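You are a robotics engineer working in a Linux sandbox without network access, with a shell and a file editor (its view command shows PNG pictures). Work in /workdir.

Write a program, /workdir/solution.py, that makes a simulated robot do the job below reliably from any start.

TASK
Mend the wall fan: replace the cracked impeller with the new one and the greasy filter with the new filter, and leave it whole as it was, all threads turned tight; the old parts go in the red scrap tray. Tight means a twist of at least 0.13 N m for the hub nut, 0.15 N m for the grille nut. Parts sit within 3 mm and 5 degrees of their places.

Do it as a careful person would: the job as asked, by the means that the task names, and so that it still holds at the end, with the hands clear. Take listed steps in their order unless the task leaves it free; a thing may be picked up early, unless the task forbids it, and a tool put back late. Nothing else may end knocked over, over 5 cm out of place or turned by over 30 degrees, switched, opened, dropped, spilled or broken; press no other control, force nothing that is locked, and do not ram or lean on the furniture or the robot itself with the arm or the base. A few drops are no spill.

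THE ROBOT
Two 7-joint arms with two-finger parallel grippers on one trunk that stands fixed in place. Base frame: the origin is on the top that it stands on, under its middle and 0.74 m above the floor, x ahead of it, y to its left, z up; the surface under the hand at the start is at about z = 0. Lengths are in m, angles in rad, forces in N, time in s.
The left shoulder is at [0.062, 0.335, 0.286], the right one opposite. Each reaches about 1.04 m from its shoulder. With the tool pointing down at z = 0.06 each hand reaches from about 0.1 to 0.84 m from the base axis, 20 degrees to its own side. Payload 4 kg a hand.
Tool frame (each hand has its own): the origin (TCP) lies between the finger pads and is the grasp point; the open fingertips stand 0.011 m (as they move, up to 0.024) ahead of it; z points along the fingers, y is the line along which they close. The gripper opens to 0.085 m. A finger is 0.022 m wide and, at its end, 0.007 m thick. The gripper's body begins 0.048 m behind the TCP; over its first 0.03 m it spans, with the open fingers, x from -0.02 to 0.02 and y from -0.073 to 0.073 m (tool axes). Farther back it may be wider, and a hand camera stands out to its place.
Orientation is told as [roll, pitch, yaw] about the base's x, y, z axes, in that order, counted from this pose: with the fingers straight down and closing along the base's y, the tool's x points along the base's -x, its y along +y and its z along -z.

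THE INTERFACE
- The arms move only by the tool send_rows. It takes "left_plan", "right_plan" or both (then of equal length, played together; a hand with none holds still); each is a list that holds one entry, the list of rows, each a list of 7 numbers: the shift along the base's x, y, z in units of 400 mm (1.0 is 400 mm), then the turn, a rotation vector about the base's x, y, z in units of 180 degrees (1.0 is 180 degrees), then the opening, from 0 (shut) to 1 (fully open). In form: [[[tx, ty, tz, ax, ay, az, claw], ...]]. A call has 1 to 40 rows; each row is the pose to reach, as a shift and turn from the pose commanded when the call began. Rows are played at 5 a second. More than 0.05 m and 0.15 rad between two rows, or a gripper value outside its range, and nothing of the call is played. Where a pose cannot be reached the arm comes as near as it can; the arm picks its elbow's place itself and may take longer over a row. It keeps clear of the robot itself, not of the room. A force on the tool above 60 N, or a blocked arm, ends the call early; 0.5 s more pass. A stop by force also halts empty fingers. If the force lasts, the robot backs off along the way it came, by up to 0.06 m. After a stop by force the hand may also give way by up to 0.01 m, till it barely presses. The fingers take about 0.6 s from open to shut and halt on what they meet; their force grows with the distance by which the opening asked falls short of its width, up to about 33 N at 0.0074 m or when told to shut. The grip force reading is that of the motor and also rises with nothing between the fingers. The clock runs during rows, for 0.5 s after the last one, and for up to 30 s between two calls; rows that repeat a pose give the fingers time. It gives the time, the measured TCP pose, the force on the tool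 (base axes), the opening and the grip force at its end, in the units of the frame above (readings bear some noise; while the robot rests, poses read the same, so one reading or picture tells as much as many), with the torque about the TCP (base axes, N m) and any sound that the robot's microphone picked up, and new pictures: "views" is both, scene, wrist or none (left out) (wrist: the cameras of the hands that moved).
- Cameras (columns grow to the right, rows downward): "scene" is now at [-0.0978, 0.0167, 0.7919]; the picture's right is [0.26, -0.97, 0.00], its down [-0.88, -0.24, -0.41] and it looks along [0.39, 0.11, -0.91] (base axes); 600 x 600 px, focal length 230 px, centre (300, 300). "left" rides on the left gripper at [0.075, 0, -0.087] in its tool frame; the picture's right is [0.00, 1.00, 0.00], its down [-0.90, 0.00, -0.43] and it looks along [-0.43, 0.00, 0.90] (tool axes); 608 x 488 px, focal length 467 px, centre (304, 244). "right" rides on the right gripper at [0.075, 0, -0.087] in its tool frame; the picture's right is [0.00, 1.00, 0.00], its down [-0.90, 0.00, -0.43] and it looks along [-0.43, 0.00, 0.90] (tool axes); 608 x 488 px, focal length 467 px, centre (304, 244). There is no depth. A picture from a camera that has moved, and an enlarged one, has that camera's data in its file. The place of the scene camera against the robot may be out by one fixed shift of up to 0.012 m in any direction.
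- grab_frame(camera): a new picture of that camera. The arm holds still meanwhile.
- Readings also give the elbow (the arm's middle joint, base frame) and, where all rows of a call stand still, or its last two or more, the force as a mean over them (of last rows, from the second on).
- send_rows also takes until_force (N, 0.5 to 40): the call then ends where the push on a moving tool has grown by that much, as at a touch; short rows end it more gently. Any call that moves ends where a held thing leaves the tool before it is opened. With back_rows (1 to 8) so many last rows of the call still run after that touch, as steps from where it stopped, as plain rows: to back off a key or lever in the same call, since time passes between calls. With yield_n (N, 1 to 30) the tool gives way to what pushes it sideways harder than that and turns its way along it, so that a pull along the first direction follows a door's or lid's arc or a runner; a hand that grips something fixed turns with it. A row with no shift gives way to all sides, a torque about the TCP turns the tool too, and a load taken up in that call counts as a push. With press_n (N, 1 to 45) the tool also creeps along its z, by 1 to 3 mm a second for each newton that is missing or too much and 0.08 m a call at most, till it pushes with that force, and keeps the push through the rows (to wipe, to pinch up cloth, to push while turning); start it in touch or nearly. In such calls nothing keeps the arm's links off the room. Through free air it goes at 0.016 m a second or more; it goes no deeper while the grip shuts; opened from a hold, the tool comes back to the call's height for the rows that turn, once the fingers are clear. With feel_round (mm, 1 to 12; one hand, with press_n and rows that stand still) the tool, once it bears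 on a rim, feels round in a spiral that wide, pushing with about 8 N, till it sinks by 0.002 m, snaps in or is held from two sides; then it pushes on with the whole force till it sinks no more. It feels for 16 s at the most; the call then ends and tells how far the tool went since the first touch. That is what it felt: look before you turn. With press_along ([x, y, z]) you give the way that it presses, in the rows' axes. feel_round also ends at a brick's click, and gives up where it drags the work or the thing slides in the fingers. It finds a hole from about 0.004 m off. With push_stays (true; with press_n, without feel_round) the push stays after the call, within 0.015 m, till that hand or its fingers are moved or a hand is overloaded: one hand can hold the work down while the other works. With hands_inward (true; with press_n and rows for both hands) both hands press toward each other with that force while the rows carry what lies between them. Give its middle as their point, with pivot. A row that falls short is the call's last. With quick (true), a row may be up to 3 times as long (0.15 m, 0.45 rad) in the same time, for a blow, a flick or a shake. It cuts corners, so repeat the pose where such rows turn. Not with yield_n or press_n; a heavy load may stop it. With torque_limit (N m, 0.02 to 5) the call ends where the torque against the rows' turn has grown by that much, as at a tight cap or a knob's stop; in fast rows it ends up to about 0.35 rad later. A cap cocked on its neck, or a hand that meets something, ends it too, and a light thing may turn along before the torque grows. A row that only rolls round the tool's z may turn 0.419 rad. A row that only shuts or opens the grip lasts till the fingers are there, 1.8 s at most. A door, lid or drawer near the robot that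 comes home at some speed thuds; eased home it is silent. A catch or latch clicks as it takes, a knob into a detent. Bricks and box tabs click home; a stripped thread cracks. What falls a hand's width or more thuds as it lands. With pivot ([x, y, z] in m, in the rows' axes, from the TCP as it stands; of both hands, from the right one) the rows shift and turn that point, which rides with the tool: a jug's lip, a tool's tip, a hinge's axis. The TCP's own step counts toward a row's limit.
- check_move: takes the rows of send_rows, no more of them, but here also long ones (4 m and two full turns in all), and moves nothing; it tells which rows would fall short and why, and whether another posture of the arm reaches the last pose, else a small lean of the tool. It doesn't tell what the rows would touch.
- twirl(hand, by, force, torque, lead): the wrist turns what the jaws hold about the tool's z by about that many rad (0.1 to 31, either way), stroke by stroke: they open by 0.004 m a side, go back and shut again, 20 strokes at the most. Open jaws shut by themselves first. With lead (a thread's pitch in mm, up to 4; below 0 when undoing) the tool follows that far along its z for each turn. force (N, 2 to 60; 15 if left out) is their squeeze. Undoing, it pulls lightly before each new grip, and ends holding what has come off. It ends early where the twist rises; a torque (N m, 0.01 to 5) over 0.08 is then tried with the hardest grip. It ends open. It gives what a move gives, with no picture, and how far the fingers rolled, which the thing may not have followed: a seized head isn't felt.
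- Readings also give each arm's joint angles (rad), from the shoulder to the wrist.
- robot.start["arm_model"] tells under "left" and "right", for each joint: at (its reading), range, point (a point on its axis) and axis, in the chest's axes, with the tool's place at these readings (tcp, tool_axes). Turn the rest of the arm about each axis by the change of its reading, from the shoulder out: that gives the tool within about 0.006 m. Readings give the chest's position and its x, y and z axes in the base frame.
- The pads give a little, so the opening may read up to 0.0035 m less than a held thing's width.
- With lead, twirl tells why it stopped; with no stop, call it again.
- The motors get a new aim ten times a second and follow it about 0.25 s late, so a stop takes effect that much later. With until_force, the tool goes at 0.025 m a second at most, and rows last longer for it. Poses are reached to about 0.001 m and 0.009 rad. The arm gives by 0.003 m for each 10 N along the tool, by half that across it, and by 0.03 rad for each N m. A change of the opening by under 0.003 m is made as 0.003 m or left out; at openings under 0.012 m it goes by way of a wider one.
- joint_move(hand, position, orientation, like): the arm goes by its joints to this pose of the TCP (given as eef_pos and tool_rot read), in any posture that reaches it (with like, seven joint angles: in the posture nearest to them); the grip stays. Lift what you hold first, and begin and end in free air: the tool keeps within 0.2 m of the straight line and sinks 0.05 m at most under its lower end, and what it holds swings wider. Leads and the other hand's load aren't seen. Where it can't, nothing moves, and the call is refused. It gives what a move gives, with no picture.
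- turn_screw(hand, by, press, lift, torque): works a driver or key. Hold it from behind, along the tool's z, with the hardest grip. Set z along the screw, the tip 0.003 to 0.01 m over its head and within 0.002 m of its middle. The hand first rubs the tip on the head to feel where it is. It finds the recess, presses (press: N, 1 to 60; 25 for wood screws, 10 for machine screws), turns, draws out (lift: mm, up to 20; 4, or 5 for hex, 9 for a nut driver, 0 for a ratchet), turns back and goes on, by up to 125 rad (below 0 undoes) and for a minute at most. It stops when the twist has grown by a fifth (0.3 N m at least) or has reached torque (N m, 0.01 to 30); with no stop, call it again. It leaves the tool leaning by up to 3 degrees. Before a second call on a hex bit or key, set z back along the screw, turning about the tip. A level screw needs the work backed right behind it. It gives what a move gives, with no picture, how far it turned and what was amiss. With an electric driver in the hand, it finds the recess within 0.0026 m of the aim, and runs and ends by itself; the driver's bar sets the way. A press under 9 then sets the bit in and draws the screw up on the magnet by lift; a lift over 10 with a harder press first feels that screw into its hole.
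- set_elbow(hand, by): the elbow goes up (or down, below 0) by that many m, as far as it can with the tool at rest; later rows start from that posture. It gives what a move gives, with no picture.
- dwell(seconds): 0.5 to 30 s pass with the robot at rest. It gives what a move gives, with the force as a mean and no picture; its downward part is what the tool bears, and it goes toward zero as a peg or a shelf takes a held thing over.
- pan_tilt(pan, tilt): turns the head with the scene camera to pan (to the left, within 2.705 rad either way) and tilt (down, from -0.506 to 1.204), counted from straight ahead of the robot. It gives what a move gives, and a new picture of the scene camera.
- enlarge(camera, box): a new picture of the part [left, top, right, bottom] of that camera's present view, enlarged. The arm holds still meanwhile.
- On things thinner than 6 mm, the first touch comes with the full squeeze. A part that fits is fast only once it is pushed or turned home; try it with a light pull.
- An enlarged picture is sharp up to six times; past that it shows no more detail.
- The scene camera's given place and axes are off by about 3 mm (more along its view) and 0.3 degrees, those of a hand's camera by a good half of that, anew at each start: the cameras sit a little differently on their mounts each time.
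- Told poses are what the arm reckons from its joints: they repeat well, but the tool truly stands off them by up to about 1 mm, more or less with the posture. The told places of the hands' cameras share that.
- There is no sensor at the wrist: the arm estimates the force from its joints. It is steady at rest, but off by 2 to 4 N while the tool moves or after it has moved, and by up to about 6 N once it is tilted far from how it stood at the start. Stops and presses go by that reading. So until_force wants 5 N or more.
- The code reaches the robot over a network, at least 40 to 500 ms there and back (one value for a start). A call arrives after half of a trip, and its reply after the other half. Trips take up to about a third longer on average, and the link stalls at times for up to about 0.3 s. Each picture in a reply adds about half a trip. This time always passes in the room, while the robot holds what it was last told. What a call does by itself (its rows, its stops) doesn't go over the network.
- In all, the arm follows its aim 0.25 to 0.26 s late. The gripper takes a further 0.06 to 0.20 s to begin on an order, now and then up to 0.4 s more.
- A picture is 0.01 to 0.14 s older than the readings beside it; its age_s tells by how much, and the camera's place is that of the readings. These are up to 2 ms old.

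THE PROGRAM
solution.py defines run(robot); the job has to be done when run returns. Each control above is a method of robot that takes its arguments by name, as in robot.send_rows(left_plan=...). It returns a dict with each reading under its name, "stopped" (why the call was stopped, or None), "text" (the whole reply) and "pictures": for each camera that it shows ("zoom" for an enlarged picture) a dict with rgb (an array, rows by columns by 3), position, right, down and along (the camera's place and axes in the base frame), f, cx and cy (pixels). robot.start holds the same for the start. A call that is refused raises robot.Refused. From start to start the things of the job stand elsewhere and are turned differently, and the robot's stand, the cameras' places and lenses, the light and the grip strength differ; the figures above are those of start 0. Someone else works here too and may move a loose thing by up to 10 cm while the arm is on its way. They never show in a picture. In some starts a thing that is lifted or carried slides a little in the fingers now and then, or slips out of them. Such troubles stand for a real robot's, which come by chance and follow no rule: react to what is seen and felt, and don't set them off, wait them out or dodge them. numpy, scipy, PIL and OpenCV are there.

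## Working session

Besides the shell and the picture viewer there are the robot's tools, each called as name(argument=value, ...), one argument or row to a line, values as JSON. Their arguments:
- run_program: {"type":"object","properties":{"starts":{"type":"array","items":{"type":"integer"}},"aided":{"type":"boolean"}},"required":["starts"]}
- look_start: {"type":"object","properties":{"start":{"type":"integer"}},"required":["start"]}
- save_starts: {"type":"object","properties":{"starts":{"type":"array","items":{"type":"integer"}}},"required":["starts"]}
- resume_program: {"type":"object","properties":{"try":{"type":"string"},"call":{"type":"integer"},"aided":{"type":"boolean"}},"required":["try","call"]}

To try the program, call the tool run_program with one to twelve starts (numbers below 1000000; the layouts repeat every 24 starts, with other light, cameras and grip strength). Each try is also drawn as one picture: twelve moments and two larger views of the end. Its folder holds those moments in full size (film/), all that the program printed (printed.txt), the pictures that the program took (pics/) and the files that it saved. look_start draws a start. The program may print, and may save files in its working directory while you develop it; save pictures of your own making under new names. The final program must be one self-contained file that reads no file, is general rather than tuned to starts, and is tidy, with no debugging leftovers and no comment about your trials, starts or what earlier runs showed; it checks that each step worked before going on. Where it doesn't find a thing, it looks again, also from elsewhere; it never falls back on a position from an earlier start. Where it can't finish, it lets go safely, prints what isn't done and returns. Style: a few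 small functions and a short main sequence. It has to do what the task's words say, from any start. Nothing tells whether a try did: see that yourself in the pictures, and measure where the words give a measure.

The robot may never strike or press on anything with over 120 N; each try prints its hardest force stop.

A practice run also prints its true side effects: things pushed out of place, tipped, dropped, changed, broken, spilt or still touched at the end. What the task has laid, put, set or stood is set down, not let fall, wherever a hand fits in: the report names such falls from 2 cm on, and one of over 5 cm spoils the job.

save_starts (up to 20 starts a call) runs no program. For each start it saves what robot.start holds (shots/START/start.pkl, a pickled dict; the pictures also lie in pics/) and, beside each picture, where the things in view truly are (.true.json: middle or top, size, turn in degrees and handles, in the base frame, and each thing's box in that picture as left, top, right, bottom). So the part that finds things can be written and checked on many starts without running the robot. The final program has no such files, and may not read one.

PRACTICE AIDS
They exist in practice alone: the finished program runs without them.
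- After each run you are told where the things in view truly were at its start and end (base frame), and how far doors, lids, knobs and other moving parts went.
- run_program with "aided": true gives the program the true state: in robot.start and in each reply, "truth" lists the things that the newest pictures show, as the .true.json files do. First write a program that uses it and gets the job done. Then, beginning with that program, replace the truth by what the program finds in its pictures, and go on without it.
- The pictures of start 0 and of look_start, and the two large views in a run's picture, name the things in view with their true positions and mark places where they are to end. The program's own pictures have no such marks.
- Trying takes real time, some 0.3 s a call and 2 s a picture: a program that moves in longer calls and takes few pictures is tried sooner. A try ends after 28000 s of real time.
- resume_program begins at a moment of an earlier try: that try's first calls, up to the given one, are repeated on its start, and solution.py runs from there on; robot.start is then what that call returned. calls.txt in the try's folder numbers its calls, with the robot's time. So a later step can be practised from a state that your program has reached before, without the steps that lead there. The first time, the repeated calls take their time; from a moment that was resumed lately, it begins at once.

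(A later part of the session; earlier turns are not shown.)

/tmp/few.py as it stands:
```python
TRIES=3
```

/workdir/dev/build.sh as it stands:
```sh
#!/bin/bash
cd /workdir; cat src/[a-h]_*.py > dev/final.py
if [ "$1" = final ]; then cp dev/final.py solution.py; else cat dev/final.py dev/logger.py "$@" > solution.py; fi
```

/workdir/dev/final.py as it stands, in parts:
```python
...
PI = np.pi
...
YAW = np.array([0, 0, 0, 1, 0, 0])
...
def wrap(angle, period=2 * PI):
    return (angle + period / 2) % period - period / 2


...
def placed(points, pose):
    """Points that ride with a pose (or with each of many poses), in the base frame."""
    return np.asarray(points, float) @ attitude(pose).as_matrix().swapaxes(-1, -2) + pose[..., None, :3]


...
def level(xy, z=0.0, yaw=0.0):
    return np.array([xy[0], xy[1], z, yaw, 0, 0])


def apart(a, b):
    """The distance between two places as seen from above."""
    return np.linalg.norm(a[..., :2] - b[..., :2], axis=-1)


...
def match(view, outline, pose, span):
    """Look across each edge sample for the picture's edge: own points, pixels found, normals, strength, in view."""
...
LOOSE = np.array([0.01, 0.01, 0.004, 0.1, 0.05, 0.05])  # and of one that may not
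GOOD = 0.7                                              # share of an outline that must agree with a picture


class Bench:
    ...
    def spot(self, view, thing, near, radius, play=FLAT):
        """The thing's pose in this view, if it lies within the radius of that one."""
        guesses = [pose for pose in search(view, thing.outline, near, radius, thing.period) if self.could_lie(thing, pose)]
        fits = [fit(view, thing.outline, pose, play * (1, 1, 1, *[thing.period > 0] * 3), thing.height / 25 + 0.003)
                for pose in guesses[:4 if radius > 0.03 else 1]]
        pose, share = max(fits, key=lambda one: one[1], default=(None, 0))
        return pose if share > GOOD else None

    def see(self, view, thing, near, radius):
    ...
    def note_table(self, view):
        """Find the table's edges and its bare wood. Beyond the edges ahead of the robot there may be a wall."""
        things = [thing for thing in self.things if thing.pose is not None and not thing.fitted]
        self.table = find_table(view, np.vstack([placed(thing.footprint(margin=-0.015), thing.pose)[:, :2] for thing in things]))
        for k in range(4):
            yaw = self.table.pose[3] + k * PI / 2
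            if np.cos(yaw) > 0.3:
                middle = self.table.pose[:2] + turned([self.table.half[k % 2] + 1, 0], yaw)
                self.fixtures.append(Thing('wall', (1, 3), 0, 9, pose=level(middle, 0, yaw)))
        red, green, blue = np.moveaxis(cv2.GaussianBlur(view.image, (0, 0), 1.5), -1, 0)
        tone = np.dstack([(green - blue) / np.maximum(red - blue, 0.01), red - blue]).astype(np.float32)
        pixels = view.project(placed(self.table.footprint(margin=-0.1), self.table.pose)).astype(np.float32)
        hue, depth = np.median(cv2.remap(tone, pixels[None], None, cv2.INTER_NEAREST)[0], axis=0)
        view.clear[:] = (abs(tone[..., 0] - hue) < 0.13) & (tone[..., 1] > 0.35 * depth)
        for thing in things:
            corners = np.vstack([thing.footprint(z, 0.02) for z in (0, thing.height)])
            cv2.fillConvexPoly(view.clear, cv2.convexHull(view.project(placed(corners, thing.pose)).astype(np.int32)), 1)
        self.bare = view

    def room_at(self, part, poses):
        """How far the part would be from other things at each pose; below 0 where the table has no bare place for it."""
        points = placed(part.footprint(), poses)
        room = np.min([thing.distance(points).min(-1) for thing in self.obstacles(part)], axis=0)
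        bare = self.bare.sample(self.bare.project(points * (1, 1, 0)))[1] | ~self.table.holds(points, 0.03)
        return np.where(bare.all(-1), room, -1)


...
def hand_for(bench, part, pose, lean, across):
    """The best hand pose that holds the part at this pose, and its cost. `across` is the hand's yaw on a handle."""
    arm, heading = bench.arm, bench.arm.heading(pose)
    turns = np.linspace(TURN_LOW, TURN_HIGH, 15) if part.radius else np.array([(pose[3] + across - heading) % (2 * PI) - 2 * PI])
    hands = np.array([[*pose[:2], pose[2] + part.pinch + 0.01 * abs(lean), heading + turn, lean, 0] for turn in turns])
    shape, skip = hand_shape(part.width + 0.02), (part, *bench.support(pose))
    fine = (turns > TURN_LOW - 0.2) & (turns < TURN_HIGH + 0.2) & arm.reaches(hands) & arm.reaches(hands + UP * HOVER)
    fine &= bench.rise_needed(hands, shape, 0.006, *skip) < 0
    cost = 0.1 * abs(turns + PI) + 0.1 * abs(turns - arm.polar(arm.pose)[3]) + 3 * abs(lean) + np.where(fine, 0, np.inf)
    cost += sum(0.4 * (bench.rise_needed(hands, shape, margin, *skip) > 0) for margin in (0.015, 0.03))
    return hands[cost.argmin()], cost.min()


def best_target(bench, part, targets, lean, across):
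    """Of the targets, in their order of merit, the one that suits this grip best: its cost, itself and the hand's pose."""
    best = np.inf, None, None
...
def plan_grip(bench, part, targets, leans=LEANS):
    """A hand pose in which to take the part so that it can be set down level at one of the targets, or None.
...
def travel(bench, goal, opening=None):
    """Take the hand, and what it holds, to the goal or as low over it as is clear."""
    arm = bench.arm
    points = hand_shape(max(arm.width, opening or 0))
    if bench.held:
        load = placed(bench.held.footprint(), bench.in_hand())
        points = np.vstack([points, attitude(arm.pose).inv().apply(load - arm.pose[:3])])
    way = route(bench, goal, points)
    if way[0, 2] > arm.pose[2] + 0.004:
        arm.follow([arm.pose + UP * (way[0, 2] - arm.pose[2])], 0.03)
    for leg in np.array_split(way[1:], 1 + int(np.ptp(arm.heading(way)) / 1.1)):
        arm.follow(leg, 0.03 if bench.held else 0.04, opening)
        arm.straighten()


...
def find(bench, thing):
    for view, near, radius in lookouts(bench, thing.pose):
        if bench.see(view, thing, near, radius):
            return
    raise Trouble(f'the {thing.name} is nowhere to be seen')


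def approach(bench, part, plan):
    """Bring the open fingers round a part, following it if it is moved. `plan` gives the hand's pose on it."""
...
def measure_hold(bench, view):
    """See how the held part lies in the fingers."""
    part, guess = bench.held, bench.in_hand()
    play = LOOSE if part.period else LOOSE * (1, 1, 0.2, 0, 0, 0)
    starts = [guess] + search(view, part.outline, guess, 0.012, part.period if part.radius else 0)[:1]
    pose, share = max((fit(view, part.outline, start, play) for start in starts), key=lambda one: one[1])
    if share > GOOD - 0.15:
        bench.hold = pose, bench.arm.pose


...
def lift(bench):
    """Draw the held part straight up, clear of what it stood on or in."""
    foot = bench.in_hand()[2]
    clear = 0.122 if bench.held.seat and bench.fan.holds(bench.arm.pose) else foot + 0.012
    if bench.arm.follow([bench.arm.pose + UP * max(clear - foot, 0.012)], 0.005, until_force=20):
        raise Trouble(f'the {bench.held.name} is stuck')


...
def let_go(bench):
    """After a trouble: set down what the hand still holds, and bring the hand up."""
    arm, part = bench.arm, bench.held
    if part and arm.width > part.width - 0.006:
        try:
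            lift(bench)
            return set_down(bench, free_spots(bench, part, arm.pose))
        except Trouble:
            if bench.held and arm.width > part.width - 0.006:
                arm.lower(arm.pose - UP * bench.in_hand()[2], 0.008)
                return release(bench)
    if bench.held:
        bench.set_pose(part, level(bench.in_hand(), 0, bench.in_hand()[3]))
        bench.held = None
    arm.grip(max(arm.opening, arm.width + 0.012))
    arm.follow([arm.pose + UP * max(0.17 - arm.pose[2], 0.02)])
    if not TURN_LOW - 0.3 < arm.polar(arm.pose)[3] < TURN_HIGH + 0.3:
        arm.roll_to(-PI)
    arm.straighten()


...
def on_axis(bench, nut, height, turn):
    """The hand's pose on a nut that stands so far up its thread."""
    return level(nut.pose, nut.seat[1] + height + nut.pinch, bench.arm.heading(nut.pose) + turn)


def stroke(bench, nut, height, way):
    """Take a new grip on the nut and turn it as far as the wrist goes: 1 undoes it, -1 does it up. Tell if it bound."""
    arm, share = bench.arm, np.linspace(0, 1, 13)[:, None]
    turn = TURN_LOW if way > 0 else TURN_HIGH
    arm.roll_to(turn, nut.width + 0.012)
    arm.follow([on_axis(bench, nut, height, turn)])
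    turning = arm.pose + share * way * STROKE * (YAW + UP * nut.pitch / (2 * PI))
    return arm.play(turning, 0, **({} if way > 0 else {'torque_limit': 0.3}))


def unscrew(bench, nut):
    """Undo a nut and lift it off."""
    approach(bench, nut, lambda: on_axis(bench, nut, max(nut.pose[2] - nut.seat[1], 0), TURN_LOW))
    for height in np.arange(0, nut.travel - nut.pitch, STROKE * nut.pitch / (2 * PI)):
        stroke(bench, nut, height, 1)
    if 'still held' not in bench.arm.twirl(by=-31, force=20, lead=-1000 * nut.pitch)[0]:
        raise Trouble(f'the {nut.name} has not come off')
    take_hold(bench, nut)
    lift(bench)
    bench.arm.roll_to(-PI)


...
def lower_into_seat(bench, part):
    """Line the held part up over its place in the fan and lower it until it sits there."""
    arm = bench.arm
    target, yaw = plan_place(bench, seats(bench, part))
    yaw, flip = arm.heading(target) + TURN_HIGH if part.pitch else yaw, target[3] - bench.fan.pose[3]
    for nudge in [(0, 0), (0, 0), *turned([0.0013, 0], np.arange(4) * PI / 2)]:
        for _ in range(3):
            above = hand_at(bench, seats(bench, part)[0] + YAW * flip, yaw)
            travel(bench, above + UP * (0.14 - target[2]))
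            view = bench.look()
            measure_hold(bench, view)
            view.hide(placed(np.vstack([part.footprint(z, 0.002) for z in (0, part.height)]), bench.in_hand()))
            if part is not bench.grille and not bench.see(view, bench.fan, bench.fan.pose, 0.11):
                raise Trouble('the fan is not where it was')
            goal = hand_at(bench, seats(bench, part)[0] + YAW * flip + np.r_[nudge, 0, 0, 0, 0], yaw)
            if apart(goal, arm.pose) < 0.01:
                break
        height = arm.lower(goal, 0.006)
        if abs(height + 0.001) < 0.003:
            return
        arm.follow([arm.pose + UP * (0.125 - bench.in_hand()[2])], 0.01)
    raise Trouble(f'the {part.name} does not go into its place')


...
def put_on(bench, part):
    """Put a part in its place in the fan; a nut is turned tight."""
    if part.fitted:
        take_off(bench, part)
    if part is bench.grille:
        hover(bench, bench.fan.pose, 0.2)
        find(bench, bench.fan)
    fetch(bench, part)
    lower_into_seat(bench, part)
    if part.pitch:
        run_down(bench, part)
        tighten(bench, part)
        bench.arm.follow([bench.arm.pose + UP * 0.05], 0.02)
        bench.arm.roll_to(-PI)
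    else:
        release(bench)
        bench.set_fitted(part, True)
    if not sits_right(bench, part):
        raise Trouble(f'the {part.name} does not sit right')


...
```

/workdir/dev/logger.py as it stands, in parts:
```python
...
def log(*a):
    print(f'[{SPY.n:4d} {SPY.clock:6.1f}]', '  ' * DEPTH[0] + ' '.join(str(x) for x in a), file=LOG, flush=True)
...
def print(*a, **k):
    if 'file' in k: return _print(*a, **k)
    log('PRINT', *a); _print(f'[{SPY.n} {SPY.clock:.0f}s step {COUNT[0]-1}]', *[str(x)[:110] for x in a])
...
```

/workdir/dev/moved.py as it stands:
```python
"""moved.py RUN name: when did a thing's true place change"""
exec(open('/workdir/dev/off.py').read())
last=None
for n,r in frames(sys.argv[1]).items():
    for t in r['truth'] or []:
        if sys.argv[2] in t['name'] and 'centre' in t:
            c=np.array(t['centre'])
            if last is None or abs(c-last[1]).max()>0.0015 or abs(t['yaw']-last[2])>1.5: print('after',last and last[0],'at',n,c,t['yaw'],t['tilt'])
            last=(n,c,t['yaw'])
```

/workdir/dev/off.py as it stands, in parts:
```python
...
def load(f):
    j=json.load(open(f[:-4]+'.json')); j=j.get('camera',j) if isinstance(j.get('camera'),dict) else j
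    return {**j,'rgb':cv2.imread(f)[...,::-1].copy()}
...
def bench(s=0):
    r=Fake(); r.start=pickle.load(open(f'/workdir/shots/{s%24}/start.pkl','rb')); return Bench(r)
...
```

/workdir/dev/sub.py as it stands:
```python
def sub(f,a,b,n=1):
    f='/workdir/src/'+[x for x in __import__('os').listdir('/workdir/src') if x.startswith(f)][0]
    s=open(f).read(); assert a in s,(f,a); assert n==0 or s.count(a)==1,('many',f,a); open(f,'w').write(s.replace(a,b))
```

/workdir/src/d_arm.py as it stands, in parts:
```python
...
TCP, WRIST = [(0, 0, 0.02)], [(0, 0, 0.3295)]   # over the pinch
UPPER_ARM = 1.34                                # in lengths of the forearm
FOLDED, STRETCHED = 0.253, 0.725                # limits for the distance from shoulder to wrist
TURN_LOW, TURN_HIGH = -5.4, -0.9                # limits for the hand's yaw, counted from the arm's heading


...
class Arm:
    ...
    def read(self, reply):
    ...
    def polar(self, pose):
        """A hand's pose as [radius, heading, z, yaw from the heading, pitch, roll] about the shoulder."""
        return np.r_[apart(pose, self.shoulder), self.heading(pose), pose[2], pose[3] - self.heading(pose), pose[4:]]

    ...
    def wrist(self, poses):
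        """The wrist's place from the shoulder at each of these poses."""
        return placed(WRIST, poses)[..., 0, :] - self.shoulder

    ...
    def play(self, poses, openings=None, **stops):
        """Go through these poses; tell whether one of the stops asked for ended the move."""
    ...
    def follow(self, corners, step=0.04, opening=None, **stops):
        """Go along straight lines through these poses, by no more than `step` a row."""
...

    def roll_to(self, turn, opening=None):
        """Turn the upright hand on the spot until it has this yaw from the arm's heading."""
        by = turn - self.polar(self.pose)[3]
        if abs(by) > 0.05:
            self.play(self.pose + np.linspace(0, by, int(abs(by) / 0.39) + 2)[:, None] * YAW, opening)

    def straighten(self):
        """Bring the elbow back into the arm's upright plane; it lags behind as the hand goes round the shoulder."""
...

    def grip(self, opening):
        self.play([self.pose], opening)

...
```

```bash
cd /workdir; awk '{n=substr($0,2,4)+0} n>=72 && n<=80' runs/025_start22/log.txt | sed 's/ el \[[^]]*\]//; s/  */ /g' | cut -c1-170;  python3 dev/moved.py 025_start22 "grille nut" | head -5
```

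```text
[ 72 197.4] . send_ left_=1 (459.9 451.7 136.8 | 0.955 -0.002 0.003) f [-1.0, 0.6, 0.8] tz 0.04 w 0.0263 
[ 73 197.4] < measure_hold grille nut [1.0, 1.0] (460.9 452.0 110.1 | -1.487 0.000 0.000) ERR (0.9 -0.0 -0.9) yaw -0.0 tilt 0 off (0.7 -0.7 -6.7) 0.0s
[ 73 197.4] > lift 
[ 74 198.9] . send_ left_=3 until=20 (460.5 451.9 148.7 | 0.955 -0.002 0.003) f [-0.9, 0.6, 0.0] tz -0.06 w 0.0263 
[ 75 202.4] . send_ left_=11 (460.4 452.8 149.1 | -2.850 -0.002 0.007) f [-1.2, 0.8, 1.1] tz 0.22 w 0.0263 
[ 75 202.4] > set_down 
[ 75 202.4] > travel (283.3 555.2 21.7 | -2.365 -0.002 0.003)
[ 76 203.4] . send_ left_=1 (459.8 451.4 165.9 | -2.850 -0.005 0.006) f [-0.9, 0.4, 0.2] tz 0.22 w 0.0263 
[ 77 206.3] . send_ left_=11 (283.9 555.3 41.9 | -2.373 0.002 0.000) f [-1.0, 1.3, 0.4] tz 0.16 w 0.0263 
[ 78 212.3] . joint (283.7 555.1 42.0 | -2.379 0.002 0.002) f [-0.1, 0.4, -0.7] tz 0.19 w 0.0263 
[ 79 212.3] < measure_hold grille nut [1.0, 1.0] (283.2 554.7 15.8 | -4.821 -0.004 -0.002) ERR (-0.9 -0.3 -1.2) yaw 0.0 tilt 0 off (0.7 -0.1 -6.2) 0.0s
[ 80 213.4] . send_ left_=1 (283.3 556.3 41.7 | -2.363 0.002 0.002) f [0.1, 0.3, -0.8] tz 0.2 w 0.0263 
after None at 7 [0.058 0.24  0.107] -84.0 0
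after 7 at 7 [0.072 0.093 0.107] -84.0 0
after 7 at 15 [0.058 0.24  0.107] -84.0 0
after 15 at 15 [0.072 0.093 0.107] -84.0 0
after 15 at 19 [0.058 0.24  0.107] -84.0 0
```

```bash
cd /workdir; awk '{n=substr($0,2,4)+0} n>=71 && n<=78' runs/025_start22/log.txt | grep " el " | sed 's/ f \[.* el / /; s/  */ /g' | cut -c1-170; python3 - <<'E'
import glob,re,numpy as np
out=[]
for f in glob.glob('runs/025*/log.txt'):
    prev=None
    for l in open(f):
        m=re.match(r'\[ *(\d+) +([\d.]+)\] +\. (\w+).*?\((\S+) (\S+) (\S+) .* el \[([^\]]*)\]',l)
        if not m: continue
        cur=(float(m[2]),np.array(m[7].split(),float),float(m[6]))
        if m[3]=='joint': out.append((abs(prev[1][2]),cur[0]-prev[0],cur[2],abs(cur[1]-prev[1]).max(),f[5:-8],m[1]))
        prev=cur
out.sort(reverse=True); print(len(out))
for o in out[:14]: print(o)
print(np.percentile([o[0] for o in out],[25,50,75,90]), 'low',sum(o[2]<100 for o in out))
E
```

```text
[ 71 196.6] . twirl by=-31 force=20 lead=-1.0 (460.0 451.7 136.8 | 0.955 -0.002 0.003) [ 0.54 0.98 1.54 1.89 -1.01 1.37 -2.82] fingers rolled: -4.712 | strokes: 3 | stopp
[ 72 197.4] . send_ left_=1 (459.9 451.7 136.8 | 0.955 -0.002 0.003) [ 0.54 0.98 1.54 1.89 -1.01 1.37 -2.82] 
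[ 74 198.9] . send_ left_=3 until=20 (460.5 451.9 148.7 | 0.955 -0.002 0.003) [ 0.55 0.97 1.56 1.87 -0.99 1.39 -2.83] 
[ 75 202.4] . send_ left_=11 (460.4 452.8 149.1 | -2.850 -0.002 0.007) [-1.05 0.86 -1.3 1.81 0.89 1.21 -0.82] 
[ 76 203.4] . send_ left_=1 (459.8 451.4 165.9 | -2.850 -0.005 0.006) [-1.06 0.83 -1.32 1.79 0.85 1.24 -0.8 ] 
[ 77 206.3] . send_ left_=11 (283.9 555.3 41.9 | -2.373 0.002 0.000) [-1.51 0.86 -1.08 2.25 1.18 0.81 -1.16] 
[ 78 212.3] . joint (283.7 555.1 42.0 | -2.379 0.002 0.002) [-0.8 0.53 -0.01 2.27 0.01 0.33 0.02] 
130
(np.float64(1.62), 4.899999999999977, 213.9, np.float64(1.54), '025_start0', '80')
(np.float64(1.3), 4.7999999999999545, 158.4, np.float64(1.29), '025_start22', '283')
(np.float64(1.26), 4.199999999999989, 166.5, np.float64(1.22), '025_start6', '168')
(np.float64(1.22), 5.0, 349.7, np.float64(1.1099999999999999), '025_start0', '4')
(np.float64(1.2), 3.8000000000000114, 229.8, np.float64(1.16), '025_start22', '33')
(np.float64(1.19), 6.399999999999977, 43.5, np.float64(1.21), '025_start22', '122')
(np.float64(1.18), 3.699999999999932, 165.1, np.float64(1.17), '025_start7', '279')
(np.float64(1.17), 3.7000000000000455, 166.4, np.float64(1.1099999999999999), '025_start15', '262')
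(np.float64(1.14), 3.6999999999999886, 215.1, np.float64(0.9799999999999999), '025_start15', '79')
(np.float64(1.09), 3.8999999999999986, 350.8, np.float64(0.9800000000000001), '025_start7', '6')
(np.float64(1.08), 6.0, 42.0, np.float64(1.18), '025_start22', '78')
(np.float64(1.03), 5.4, 351.0, np.float64(1.5), '025_start22', '4')
(np.float64(1.03), 3.3000000000000114, 215.2, np.float64(1.01), '025_start7', '81')
(np.float64(0.97), 3.1000000000000227, 169.0, np.float64(0.9299999999999999), '025_start7', '165')
[0.48   0.58   0.7475 0.976 ] low 14
```

```bash
cd /workdir; cat > /tmp/j.py <<'E'
import glob,re,numpy as np,pickle
from scipy.spatial.transform import Rotation as R
m=pickle.load(open('shots/22/start.pkl','rb'))['arm_model']['left']
def fk(q):
    p=np.array(m['tcp']); 
    for k in range(6,-1,-1):
        p=R.from_rotvec(np.array(m['axis'][k])*(q[k]-m['at'][k])).apply(p-m['point'][k])+m['point'][k]
    return p
out=[]
for f in glob.glob('runs/025*/log.txt'):
    prev=None
    for l in open(f):
        mm=re.match(r'\[ *(\d+) +([\d.]+)\] +\. (\w+).*?\((\S+) (\S+) (\S+) .* el \[([^\]]*)\]',l)
        if not mm: continue
        cur=(float(mm[2]),np.array(mm[7].split(),float),float(mm[6]))
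        if mm[3]=='joint':
            d=np.array([fk(prev[1]+(cur[1]-prev[1])*s)-fk(prev[1]) for s in np.linspace(0,1,11)])
            out.append((abs(prev[1][2]),np.linalg.norm(d[:,:2],axis=1).max(),d[:,2].min(),d[:,2].max(),prev[1][1],cur[2],f[5:-8],mm[1]))
        prev=cur
out.sort(reverse=True)
for o in out[:14]+out[14::8]: print(np.round(o[:6],3),o[6:])
E
python3 /tmp/j.py
```

```text
[ 1.620e+00  1.200e-02 -1.900e-02  0.000e+00  2.200e-01  2.139e+02] ('025_start0', '80')
[ 1.300e+00  4.200e-02 -3.800e-02  0.000e+00  7.900e-01  1.584e+02] ('025_start22', '283')
[ 1.260e+00  1.500e-02 -1.500e-02  0.000e+00  3.300e-01  1.665e+02] ('025_start6', '168')
[ 1.220e+00  5.000e-03  0.000e+00  1.000e-02 -1.500e-01  3.497e+02] ('025_start0', '4')
[ 1.200e+00  1.400e-02 -2.200e-02  0.000e+00  4.800e-01  2.298e+02] ('025_start22', '33')
[ 1.19e+00  8.20e-02 -2.10e-02  1.00e-03  9.60e-01  4.35e+01] ('025_start22', '122')
[ 1.180e+00  6.000e-03 -8.000e-03  0.000e+00  1.800e-01  1.651e+02] ('025_start7', '279')
[ 1.170e+00  3.000e-03 -5.000e-03  2.000e-03  1.700e-01  1.664e+02] ('025_start15', '262')
[ 1.140e+00  3.000e-03 -4.000e-03  0.000e+00  8.000e-02  2.151e+02] ('025_start15', '79')
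[ 1.090e+00  2.000e-03 -2.000e-03  0.000e+00  5.000e-02  3.508e+02] ('025_start7', '6')
[ 1.08e+00  6.60e-02 -1.90e-02  0.00e+00  8.60e-01  4.20e+01] ('025_start22', '78')
[ 1.03e+00  1.60e-02  0.00e+00  2.80e-02 -4.60e-01  3.51e+02] ('025_start22', '4')
[ 1.030e+00  5.000e-03 -1.000e-02  0.000e+00  2.500e-01  2.152e+02] ('025_start7', '81')
[ 9.70e-01  6.00e-03 -6.00e-03  1.00e-03  2.20e-01  1.69e+02] ('025_start7', '165')
[ 9.600e-01  2.000e-03 -1.000e-03  1.000e-03 -5.000e-02  3.505e+02] ('025_start7', '4')
[ 8.00e-01  1.60e-02 -8.00e-03  0.00e+00  4.80e-01  9.13e+01] ('025_start15', '115')
[7.500e-01 1.000e-03 0.000e+00 3.000e-03 5.000e-02 3.509e+02] ('025_start7', '378')
[ 7.100e-01  4.000e-03 -1.000e-03  0.000e+00  5.000e-02  3.493e+02] ('025_start22', '6')
[ 6.600e-01  2.000e-03  0.000e+00  3.000e-03 -1.300e-01  2.609e+02] ('025_start20', '342')
[ 6.300e-01  2.000e-03 -0.000e+00  0.000e+00  5.000e-02  3.495e+02] ('025_start0', '382')
[ 5.900e-01  6.000e-03 -0.000e+00  1.000e-03  5.000e-02  3.497e+02] ('025_start20', '401')
[ 5.600e-01  3.000e-03 -1.000e-03  2.000e-03  2.300e-01  1.267e+02] ('025_start7', '230')
[ 5.400e-01  1.000e-03 -0.000e+00  0.000e+00  6.000e-02  2.298e+02] ('025_start7', '34')
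[ 5.100e-01  4.000e-03 -2.000e-03  0.000e+00  1.600e-01  1.777e+02] ('025_start20', '136')
[ 4.900e-01  2.000e-03  0.000e+00  1.000e-03 -4.000e-02  1.499e+02] ('025_start6', '367')
[ 4.7e-01  2.0e-03 -2.0e-03  0.0e+00  5.0e-02  3.5e+02] ('025_start20', '6')
[ 4.10e-01  7.00e-03  0.00e+00  3.00e-03 -1.90e-01  2.17e+02] ('025_start15', '10')
[ 3.900e-01  3.000e-03 -2.000e-03  0.000e+00  1.000e-01  1.706e+02] ('025_start7', '319')
[ 3.600e-01  1.000e-03 -0.000e+00  0.000e+00 -1.100e-01  2.089e+02] ('025_start6', '9')
```

```bash
cd /workdir; python3 - <<'E'
import sys,re; sys.path.insert(0,'dev')
from sub import sub
s=open('src/d_arm.py').read()
a=s.index('    def roll_to'); b=s.index('    def grip(')
s=s[:a]+'''    def straighten(self, turn=None):
        """Bring the elbow back into the arm's upright plane, from which it strays as the hand turns or swings.

        The steps are so small that the hand hardly leaves its place. It may take a new yaw from the arm's heading.
        """
        start, joints = self.pose, np.array(self.joints)
        if turn is None and abs(joints[2]) < 0.35:
            return
        goal = start if turn is None else start + YAW * (turn - self.polar(start)[3])
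        (x, y, z), bend = self.wrist(goal), joints[3]
        heading, tilt = np.arctan2(y, x), np.arctan2(np.hypot(x, y), z) - np.arctan2(np.sin(bend), UPPER_ARM + np.cos(bend))
        upright = np.array([-heading, tilt, 0, bend, 0, PI - tilt - bend, heading - PI - goal[3]])
        for share in np.linspace(0, 1, int(abs(joints[2]) * np.sqrt(2 + 14 * abs(joints[1]))) + 2)[1:]:
            pose, like = start + share * (goal - start), joints + share * (upright - joints)
            self.read(self.robot.joint_move(hand=self.side, position=placed(TCP, pose)[0].tolist(),
                                            orientation=wrap(pose[:2:-1]).tolist(), like=like.tolist()))

'''+s[b:]
open('src/d_arm.py','w').write(s)
sub('d','''TURN_LOW, TURN_HIGH = -5.4, -0.9                # limits for the hand's yaw, counted from the arm's heading
''','''TURN_LOW, TURN_HIGH = -5.4, -0.9                # how far the hand's yaw, counted from the arm's heading, goes with ease
''')
sub('h','''    turn = TURN_LOW if way > 0 else TURN_HIGH
    arm.roll_to(turn, nut.width + 0.012)
    arm.follow([on_axis(bench, nut, height, turn)])
''','''    start = on_axis(bench, nut, height, TURN_LOW if way > 0 else TURN_HIGH)
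    if abs(start[3] - arm.pose[3]) > 0.05:
        arm.play(arm.pose + share * YAW * (start[3] - arm.pose[3]), nut.width + 0.012)
    arm.follow([start])
''')
sub('h','bench.arm.roll_to(-PI)','bench.arm.straighten(-PI)',0)
sub('g','''    if not TURN_LOW - 0.3 < arm.polar(arm.pose)[3] < TURN_HIGH + 0.3:
        arm.roll_to(-PI)
    arm.straighten()
''','''    arm.straighten(np.clip(arm.polar(arm.pose)[3], TURN_LOW - 0.55, TURN_HIGH + 0.55))
''')
sub('g','clear = 0.122 if','clear = 0.135 if')
sub('g','''    for leg in np.array_split(way[1:], 1 + int(np.ptp(arm.heading(way)) / 1.1)):
''','''    swing, turn = np.ptp(arm.heading(way)), np.ptp(way[:, 3] - arm.heading(way))
    for leg in np.array_split(way[1:], 1 + int(max(swing / 1.1, turn / 2.2))):
''')
sub('f','''    fine = (turns > TURN_LOW - 0.2) & (turns < TURN_HIGH + 0.2) & arm''','''    fine = (turns > TURN_LOW - 0.55) & (turns < TURN_HIGH + 0.55) & arm''')
sub('f','''    cost += sum(0.4 *''','''    cost += abs(turns - np.clip(turns, TURN_LOW, TURN_HIGH))
    cost += sum(0.4 *''')
sub('e','''        return pose if share > GOOD else None
''','''        return pose if share > (GOOD if radius > 0.01 else FAIR) else None
''')
sub('e','''GOOD = 0.7                                              # share of an outline that must agree with a picture
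''','''GOOD, FAIR = 0.7, 0.5   # share of an outline that must agree with a picture: to find a thing, and where it is expected
''')
sub('g','share > GOOD - 0.15','share > FAIR')
sub('g','''        return hand
    approach(bench, part, plan)
''','''        return hand
    if plan_grip(bench, part, targets(), leans) is None:
        find(bench, part)
    approach(bench, part, plan)
''')
sub('h','if part is not bench.grille and not bench.see','if part.radius and not bench.see')
sub('h','''    if part is bench.grille:
        hover''','''    if not part.radius:
        hover''')
sub('h','''    for thing in things:
        if thing.pose is None and not any(''','''    sighted = bench.fan.pose
    find(bench, bench.fan)
    if apart(bench.fan.pose, sighted) < 0.025:
        bench.shift_overview(level(bench.fan.pose - sighted))
    for thing in things:
        if thing.pose is None and not any(''')
sub('e','''    def room_at(''','''    def shift_overview(self, shift):
        """Correct what only the head has seen by what its camera's place is out."""
        walls = [fixture for fixture in self.fixtures if fixture.name == 'wall']
        for thing in (self.leaflet, self.tray, self.new_filter, self.new_impeller, self.table, *walls):
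            if thing.pose is not None:
                thing.pose = thing.pose + shift
        self.bare.eye = self.bare.eye + shift[:3]

    def room_at(''')
E
cat dev/mock.py | head -120
```

```text
"""Kinematic mock: perception is replaced by truth, contact by ideal heights."""
import sys,pickle,json,time,os
os.makedirs('/tmp/mock',exist_ok=True); 
src=open('/workdir/dev/final.py').read(); exec(src)
def truth(s):
    T={}
    for f in ('scene','left','right'):
        for t in json.load(open(f'/workdir/shots/{s}/pics/000_{f}.true.json'))['things']:
            if 'centre' in t: T[t['name']]=t
    return T
class Refused(Exception): pass
class Mock:
    Refused=Refused
    def __init__(m,s):
        m.start=pickle.load(open(f'/workdir/shots/{s}/start.pkl','rb')); m.s=s; m.T=truth(s); m.n=0; m.t=0; m.rep=dict(m.start); m.trace=[]
        m.yaw={}
    def send_rows(m,**kw):
        side='left' if 'left_plan' in kw else 'right'; rows=np.array(kw[side+'_plan'][0]); arm=B.arm if side=='left' else B.other_arm
        assert 1<=len(rows)<=40 and (rows[:,6]>=0).all() and (rows[:,6]<=1).all(), rows
        p0=placed(TCP,arm.pose)[0]; R0=attitude(arm.pose); lp,lR,yaw=p0,R0,arm.pose[3]
        for r in rows:
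            p=p0+r[:3]*0.4; R=Rotation.from_rotvec(r[3:6]*PI)*R0; d=(lR.inv()*R).as_rotvec()
            if np.linalg.norm(p-lp)>0.05 or np.linalg.norm(d)>(0.419 if np.linalg.norm(d[:2])<0.01 else 0.15): raise AssertionError(('row too long',p-lp,d))
            e=R.as_euler('ZYX'); yaw+=wrap(e[0]-yaw); lp,lR=p,R
            pose=np.r_[p,yaw,e[1:]]; pose[:3]=placed(np.negative(TCP),pose)[0]
            if side=='left':
                sp=np.linalg.norm(arm.wrist(pose)); rel=yaw-arm.heading(pose)
                if not(0.2435<sp<0.735 and -5.9<rel<-0.4) and B.table is not None: print('  UNREACHABLE',round(sp,3),round(rel,2),np.round(pose,3))
                m.trace.append(pose)
            if 'until_force' in kw and B.held and kw['until_force']<10:
                h=carried(B.hold[0],B.hold[1],pose); floor=(B.held.seat[1]+B.held.travel if B.held.seat and B.fan.holds(h) else 0.004 if B.tray.holds(h) else 0)
                if h[2]<floor-0.0005: stop='touch'; break
            stop=None
        m.n+=1; m.t+=len(rows)*0.2+0.8
        w=rows[-1,6]*0.085
        if side=='left':
            near=[t for t in B.things if t.pinch and t.pose is not None and (t is B.held or np.linalg.norm(t.pose[:3]+[0,0,t.pinch]-pose[:3])<0.016)]
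            if near: w=max(w,min(near,key=lambda t:(t is not B.held,abs(t.pose[2]+t.pinch-pose[2]))).width-0.001)
        rep={**m.rep,'stopped':stop,side+'_eef_pos':list(p),side+'_tool_rot':list(e[::-1]),side+'_width':w,'text':''}
        q=list(rep[side+'_joint angles']); q[2]=0; q[6]=(yaw-arm.heading(pose)+PI)*(1 if side=='right' else -1); rep[side+'_joint angles']=q
        rep[side+'_elbow']=[0,0.46,0.68] if side=='left' else rep['right_elbow']
        m.rep=rep; return rep
    def twirl(m,**kw):
        m.n+=1; m.t+=15
        return {**m.rep,'stopped':'still held' if kw['by']<0 else 'torque','fingers rolled':0.1}
    def grab_frame(m,camera):
        m.n+=1; m.t+=0.3
        p=f'/workdir/runs/017_start{m.s}/log.pkl'
        pic=pickle.load(open(p,'rb'))[0]['pics']['scene'] if camera=='scene' and os.path.exists(p) else m.start['pictures'][camera]
        return {'pictures':{camera:pic}}
NAMES={'fan':'fan housing','grille':'fan grille','scrap tray':'red scrap tray'}
def spot(b,view,thing,near,radius,play=None):
    if thing.pose is not None: return thing.pose.copy()
    t=R.T.get(NAMES.get(thing.name,thing.name))
    if t is None: print('no truth',thing.name); return None
    return level(t['centre'],0,np.radians(t['yaw']+90*(thing.name=='leaflet')))
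Bench.spot=spot
Bench.look=lambda b:(setattr(R,'n',R.n+1),type('V',(),{'hide':lambda *a:None})())[1]
measure_hold=lambda *a:None
find_mount=lambda v,o,p:(np.zeros(6)+1e-9,p[0])
_init=Bench.__init__
def init(b,r):
    global B; B=b; _init(b,r)
Bench.__init__=init
_p=persist
def persist(b,step,*parts):
    n,t,c=R.n,R.t,time.time(); r=_p(b,step,*parts)
    if V: print(f'   {step.__name__} {[p.name for p in parts]} calls {R.n-n} t {R.t-t:.0f} cpu {time.time()-c:.1f}',[np.round(p.pose,3) for p in parts] or np.round(b.fan.pose,3))
    return r
V='-v' in sys.argv
for s in [int(a) for a in sys.argv[1:] if a!='-v']:
    R=Mock(s); t0=time.time(); print('start',s,end=' ',flush=True); run(R); print('   calls',R.n,'t',round(R.t),'cpu',round(time.time()-t0),'moved',B.home is not None and np.round(B.home,2))
    if os.environ.get('DRAW'):
        im=np.full((520,520,3),255,np.uint8); P=lambda xy:np.round(np.c_[260-(xy[:,1]-0.2)*330,400-xy[:,0]*330]).astype('i4')
        for t in [B.table]+B.things+B.fixtures:
            if t is None or t.pose is None or t.name=='wall': continue
            c=np.vstack([ring(t.radius+1e-4)+o for o in box(*t.half)]); c=cv2.convexHull(P(placed(np.c_[c,np.zeros(len(c))],t.pose)))
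            cv2.polylines(im,[c],True,{'scrap tray':(0,0,255),'fan':(0,120,0),'table':(0,150,200),'leaflet':(200,0,200)}.get(t.name,(0,0,0)),1)
        if B.table is not None:
            g=table_grid(B,0.02,[0]); 
            for q,r in zip(P(g),B.room_at(B.hub_nut,g)): cv2.circle(im,tuple(map(int,q)),1,(0,200,0) if r>0.02 else (200,200,200) if r>-1 else (0,0,255),-1)
        if R.trace and os.environ['DRAW']=='2': cv2.polylines(im,[P(np.array(R.trace))],False,(255,150,0),1)
        cv2.putText(im,str(s),(10,30),0,1,(0,0,0)); IMS=globals().get('IMS',[])+[im]
if os.environ.get('DRAW'):
    while len(IMS)%3: IMS.append(IMS[0]*0)
    cv2.imwrite('/tmp/a.png',np.vstack([np.hstack(IMS[i:i+3]) for i in range(0,len(IMS),3)]))
```

```bash
cd /workdir; python3 - <<'E'
s=open('dev/mock.py').read()
s=s.replace("-5.9<rel<-0.4","-6.0<rel<-0.3")
s=s.replace("    def twirl(m","""    def joint_move(m,hand,position,orientation,like):
        m.n+=1; m.t+=2.5; q=list(m.rep['left_joint angles']); q[6]=like[6]
        m.rep={**m.rep,'stopped':None,'left_eef_pos':position,'left_tool_rot':orientation,'left_joint angles':q}; return m.rep
    def twirl(m""")
open('dev/mock.py','w').write(s)
E
dev/build.sh /tmp/few.py; (python3 dev/mock.py 0 1 5 6 7 | cut -c1-200) & python3 dev/mock.py 10 11 15 20 22 | cut -c1-200; wait
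```

```text
start 0 The fan is mended.
   calls 413 t 875 cpu 8 moved [ 0.14  0.17  0.   -1.57  0.    0.  ]
start 1 The fan is mended.
   calls 412 t 870 cpu 8 moved [ 0.11  0.16  0.   -1.62  0.    0.  ]
start 5 The fan is mended.
   calls 423 t 881 cpu 11 moved [ 0.29  0.34  0.   -2.84  0.    0.  ]
start 6 The fan is mended.
   calls 426 t 897 cpu 11 moved [ 0.26  0.21  0.   -2.97  0.    0.  ]
start 7 The fan is mended.
   calls 410 t 865 cpu 15 moved [ 0.3   0.22  0.   -2.48  0.    0.  ]
start 10 The fan is mended.
   calls 422 t 872 cpu 11 moved [ 0.29  0.32  0.   -1.99  0.    0.  ]
start 11 The fan is mended.
   calls 398 t 859 cpu 10 moved False
start 15 The fan is mended.
   calls 407 t 870 cpu 12 moved [ 0.3   0.29  0.   -1.66  0.    0.  ]
start 20 The fan is mended.
   calls 411 t 861 cpu 10 moved [ 0.17  0.15  0.   -1.03  0.    0.  ]
start 22 The fan is mended.
   calls 417 t 886 cpu 14 moved [ 0.06  0.17  0.   -1.47  0.    0.  ]
```

run_program(
  starts=[0,6,15,20,22,7],
  aided=true,
)

```text
start 0: the program ran to its end; ended at 1998 s after 661 calls; force stops 0; side effects: none; picture: runs/026_start0/film.png
truly, at the start (base frame, m): fan housing middle [0.141, 0.17, 0.055], turned -90.0 degrees; new impeller middle [0.252, -0.064, 0.012], turned -11.0 degrees; new filter middle [0.376, -0.226, 0.011], turned 70.0 degrees; fan grille middle [0.141, 0.17, 0.097], turned -90.0 degrees; grille nut middle [0.141, 0.244, 0.107], turned -90.0 degrees; grille nut middle [0.14, 0.096, 0.107], turned -90.0 degrees; greasy filter middle [0.141, 0.17, 0.083], turned -90.0 degrees; red scrap tray top [0.26, 0.44, 0.004], turned -90.0 degrees; red scrap tray middle [0.26, 0.44, 0.013], turned -90.0 degrees; leaflet middle [0.545, 0.185,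 0.133], turned -89.0 degrees
truly, at the end (base frame, m): fan housing middle [0.257, 0.117, 0.055], turned -95.0 degrees; new filter middle [0.257, 0.118, 0.083], turned 85.0 degrees; fan grille middle [0.257, 0.117, 0.097], turned -95.0 degrees; grille nut middle [0.263, 0.19, 0.107], turned 178.0 degrees; grille nut middle [0.251, 0.043, 0.107], turned 109.0 degrees; cracked impeller middle [0.269, 0.377, 0.016], turned -85.0 degrees; greasy filter middle [0.26, 0.505, 0.015], turned 0.0 degrees; red scrap tray top [0.26, 0.44, 0.004], turned -90.0 degrees
[414 1099s step 13] Trouble: the grille nut has not come tight
[536 1599s step 14] Trouble: the grille nut has not come tight
[608 1773s step 14] Trouble: the fan is not where it was
[647 1968s step 14] Trouble: the grille nut has not come tight
[661 1997s step 15] Not done: tighten the second grille nut; put the fan back

start 6: the program ran to its end; ended at 310 s after 112 calls; force stops 0; side effects: none; picture: runs/026_start6/film.png
truly, at the start (base frame, m): fan housing middle [0.263, 0.208, 0.055], turned -170.0 degrees; new impeller middle [-0.093, 0.104, 0.012], turned 46.0 degrees; new filter middle [0.123, -0.135, 0.011], turned 30.0 degrees; fan grille middle [0.263, 0.208, 0.097], turned -170.0 degrees; grille nut middle [0.336, 0.221, 0.107], turned -170.0 degrees; grille nut middle [0.19, 0.195, 0.107], turned -170.0 degrees; greasy filter middle [0.263, 0.208, 0.083], turned -170.0 degrees; red scrap tray top [0.495, 0.41, 0.004], turned -135.0 degrees; leaflet middle [0.468, 0.023, 0.133], turned -127.0 degrees; red scrap tray middle [0.495, 0.41, 0.013], turned -135.0 degrees
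truly, at the end (base frame, m): 
[75 240s step 3] Trouble: it found no way there; nothing moved
[79 247s step 3] Trouble: the arm fell short of a pose
[81 254s step 3] Trouble: it found no way there; nothing moved
[85 260s step 3] Trouble: the arm fell short of a pose
[87 265s step 3] Trouble: it found no way there; nothing moved
[109 309s step 4] Not done: take off the first grille nut; take off the second grille nut; take off the grille; scrap the greasy

start 15: the program ran to its end; ended at 1191 s after 497 calls; force stops 0; side effects: none; picture: runs/026_start15/film.png
truly, at the start (base frame, m): fan housing middle [0.301, 0.288, 0.055], turned -95.0 degrees; new impeller middle [0.162, -0.027, 0.012], turned -98.0 degrees; new filter middle [0.079, 0.143, 0.011], turned 70.0 degrees; fan grille middle [0.301, 0.288, 0.097], turned -95.0 degrees; grille nut middle [0.308, 0.362, 0.107], turned -95.0 degrees; grille nut middle [0.295, 0.214, 0.107], turned -95.0 degrees; greasy filter middle [0.301, 0.288, 0.083], turned -95.0 degrees; red scrap tray top [0.566, 0.481, 0.004], turned -135.0 degrees; leaflet middle [0.574, 0.13, 0.133], turned -146.0 degrees; red scrap tray middle [0.566, 0.481, 0.013], turned -135.0 degrees
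truly, at the end (base frame, m): fan housing middle [0.314, 0.272, 0.055], turned -99.0 degrees; new filter middle [0.315, 0.271, 0.083], turned 81.0 degrees; fan grille middle [0.314, 0.271, 0.097], turned -99.0 degrees; grille nut middle [0.326, 0.345, 0.107], turned 147.0 degrees; grille nut middle [0.303, 0.198, 0.107], turned -151.0 degrees; cracked impeller middle [0.603, 0.532, 0.016], turned -61.0 degrees; greasy filter middle [0.522, 0.435, 0.015], turned -45.0 degrees; red scrap tray top [0.566, 0.481, 0.004], turned -135.0 degrees
[497 1191s step 16] The fan is mended.

start 20: the program ran to its end; ended at 1252 s after 510 calls; force stops 0; side effects: none; picture: runs/026_start20/film.png
truly, at the start (base frame, m): fan housing middle [0.167, 0.147, 0.055], turned -59.0 degrees; new impeller middle [0.052, -0.127, 0.012], turned 66.0 degrees; new filter middle [0.346, -0.229, 0.011], turned 38.0 degrees; fan grille middle [0.167, 0.147, 0.097], turned -59.0 degrees; grille nut middle [0.128, 0.211, 0.107], turned -59.0 degrees; grille nut middle [0.206, 0.084, 0.107], turned -59.0 degrees; greasy filter middle [0.167, 0.147, 0.083], turned -59.0 degrees; red scrap tray top [0.26, 0.44, 0.004], turned -90.0 degrees; leaflet middle [0.525, 0.171, 0.133], turned -88.0 degrees; red scrap tray middle [0.26, 0.44, 0.013], turned -90.0 degrees
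truly, at the end (base frame, m): fan housing middle [0.167, 0.149, 0.055], turned -58.0 degrees; new filter middle [0.167, 0.149, 0.083], turned 122.0 degrees; fan grille middle [0.167, 0.148, 0.097], turned -58.0 degrees; grille nut middle [0.128, 0.212, 0.107], turned 16.0 degrees; grille nut middle [0.206, 0.086, 0.107], turned 2.0 degrees; cracked impeller middle [0.269, 0.377, 0.016], turned -37.0 degrees; greasy filter middle [0.26, 0.504, 0.015], turned 90.0 degrees; red scrap tray top [0.26, 0.44, 0.004], turned -90.0 degrees
[347 850s step 11] Trouble: stopped in row 4 (left hand): the held thing left the tool; the commanded pose is now the measured on
[510 1252s step 16] The fan is mended.

start 22: the program ran to its end; ended at 1609 s after 605 calls; force stops 0; side effects: none; picture: runs/026_start22/film.png
truly, at the start (base frame, m): fan housing middle [0.065, 0.166, 0.055], turned -84.0 degrees; new impeller middle [0.184, -0.033, 0.012], turned -148.0 degrees; new filter middle [0.191, -0.226, 0.011], turned -171.0 degrees; fan grille middle [0.065, 0.166, 0.097], turned -84.0 degrees; grille nut middle [0.058, 0.24, 0.107], turned -84.0 degrees; grille nut middle [0.072, 0.093, 0.107], turned -84.0 degrees; greasy filter middle [0.065, 0.166, 0.083], turned -84.0 degrees; red scrap tray top [0.26, 0.34, 0.004], turned -90.0 degrees; leaflet middle [0.511, -0.001, 0.133], turned -98.0 degrees; red scrap tray middle [0.26, 0.34, 0.013], turned -90.0 degrees
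truly, at the end (base frame, m): fan housing middle [0.065, 0.168, 0.055], turned -84.0 degrees; new filter middle [0.064, 0.169, 0.083], turned -84.0 degrees; fan grille middle [0.065, 0.168, 0.097], turned -84.0 degrees; grille nut middle [0.057, 0.242, 0.107], turned -111.0 degrees; grille nut middle [0.072, 0.094, 0.107], turned -15.0 degrees; cracked impeller middle [0.258, 0.402, 0.016], turned -46.0 degrees; greasy filter middle [0.26, 0.277, 0.015], turned -90.0 degrees; red scrap tray top [0.26, 0.34, 0.004], turned -90.0 degrees
[183 435s step 6] Trouble: stopped in row 6 (left hand): the held thing left the tool; the commanded pose is now the measured on
[427 1112s step 13] Trouble: the grille nut has not come tight
[605 1609s step 16] The fan is mended.

start 7: the program ran to its end; ended at 1249 s after 516 calls; force stops 0; side effects: none; picture: runs/026_start7/film.png
truly, at the start (base frame, m): fan housing middle [0.304, 0.225, 0.055], turned -142.0 degrees; new impeller middle [0.081, 0.121, 0.012], turned 62.0 degrees; new filter middle [0.101, -0.13, 0.011], turned 150.0 degrees; fan grille middle [0.304, 0.225, 0.097], turned -142.0 degrees; grille nut middle [0.363, 0.271, 0.107], turned -142.0 degrees; grille nut middle [0.246, 0.18, 0.107], turned -142.0 degrees; greasy filter middle [0.304, 0.225, 0.083], turned -142.0 degrees; red scrap tray top [0.495, 0.41, 0.004], turned -135.0 degrees; leaflet middle [0.508, 0.092, 0.133], turned -142.0 degrees; red scrap tray middle [0.495, 0.41, 0.013], turned -135.0 degrees
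truly, at the end (base frame, m): fan housing middle [0.302, 0.213, 0.055], turned -146.0 degrees; new filter middle [0.301, 0.214, 0.083], turned -147.0 degrees; fan grille middle [0.302, 0.212, 0.097], turned -146.0 degrees; grille nut middle [0.363, 0.254, 0.107], turned 115.0 degrees; grille nut middle [0.24, 0.172, 0.107], turned 134.0 degrees; cracked impeller middle [0.54, 0.452, 0.016], turned -84.0 degrees; greasy filter middle [0.45, 0.364, 0.015], turned -135.0 degrees; red scrap tray top [0.495, 0.41, 0.004], turned -135.0 degrees
[384 901s step 12] Trouble: stopped in row 1 (left hand): the held thing left the tool; the commanded pose is now the measured on
[516 1249s step 16] The fan is mended.
```

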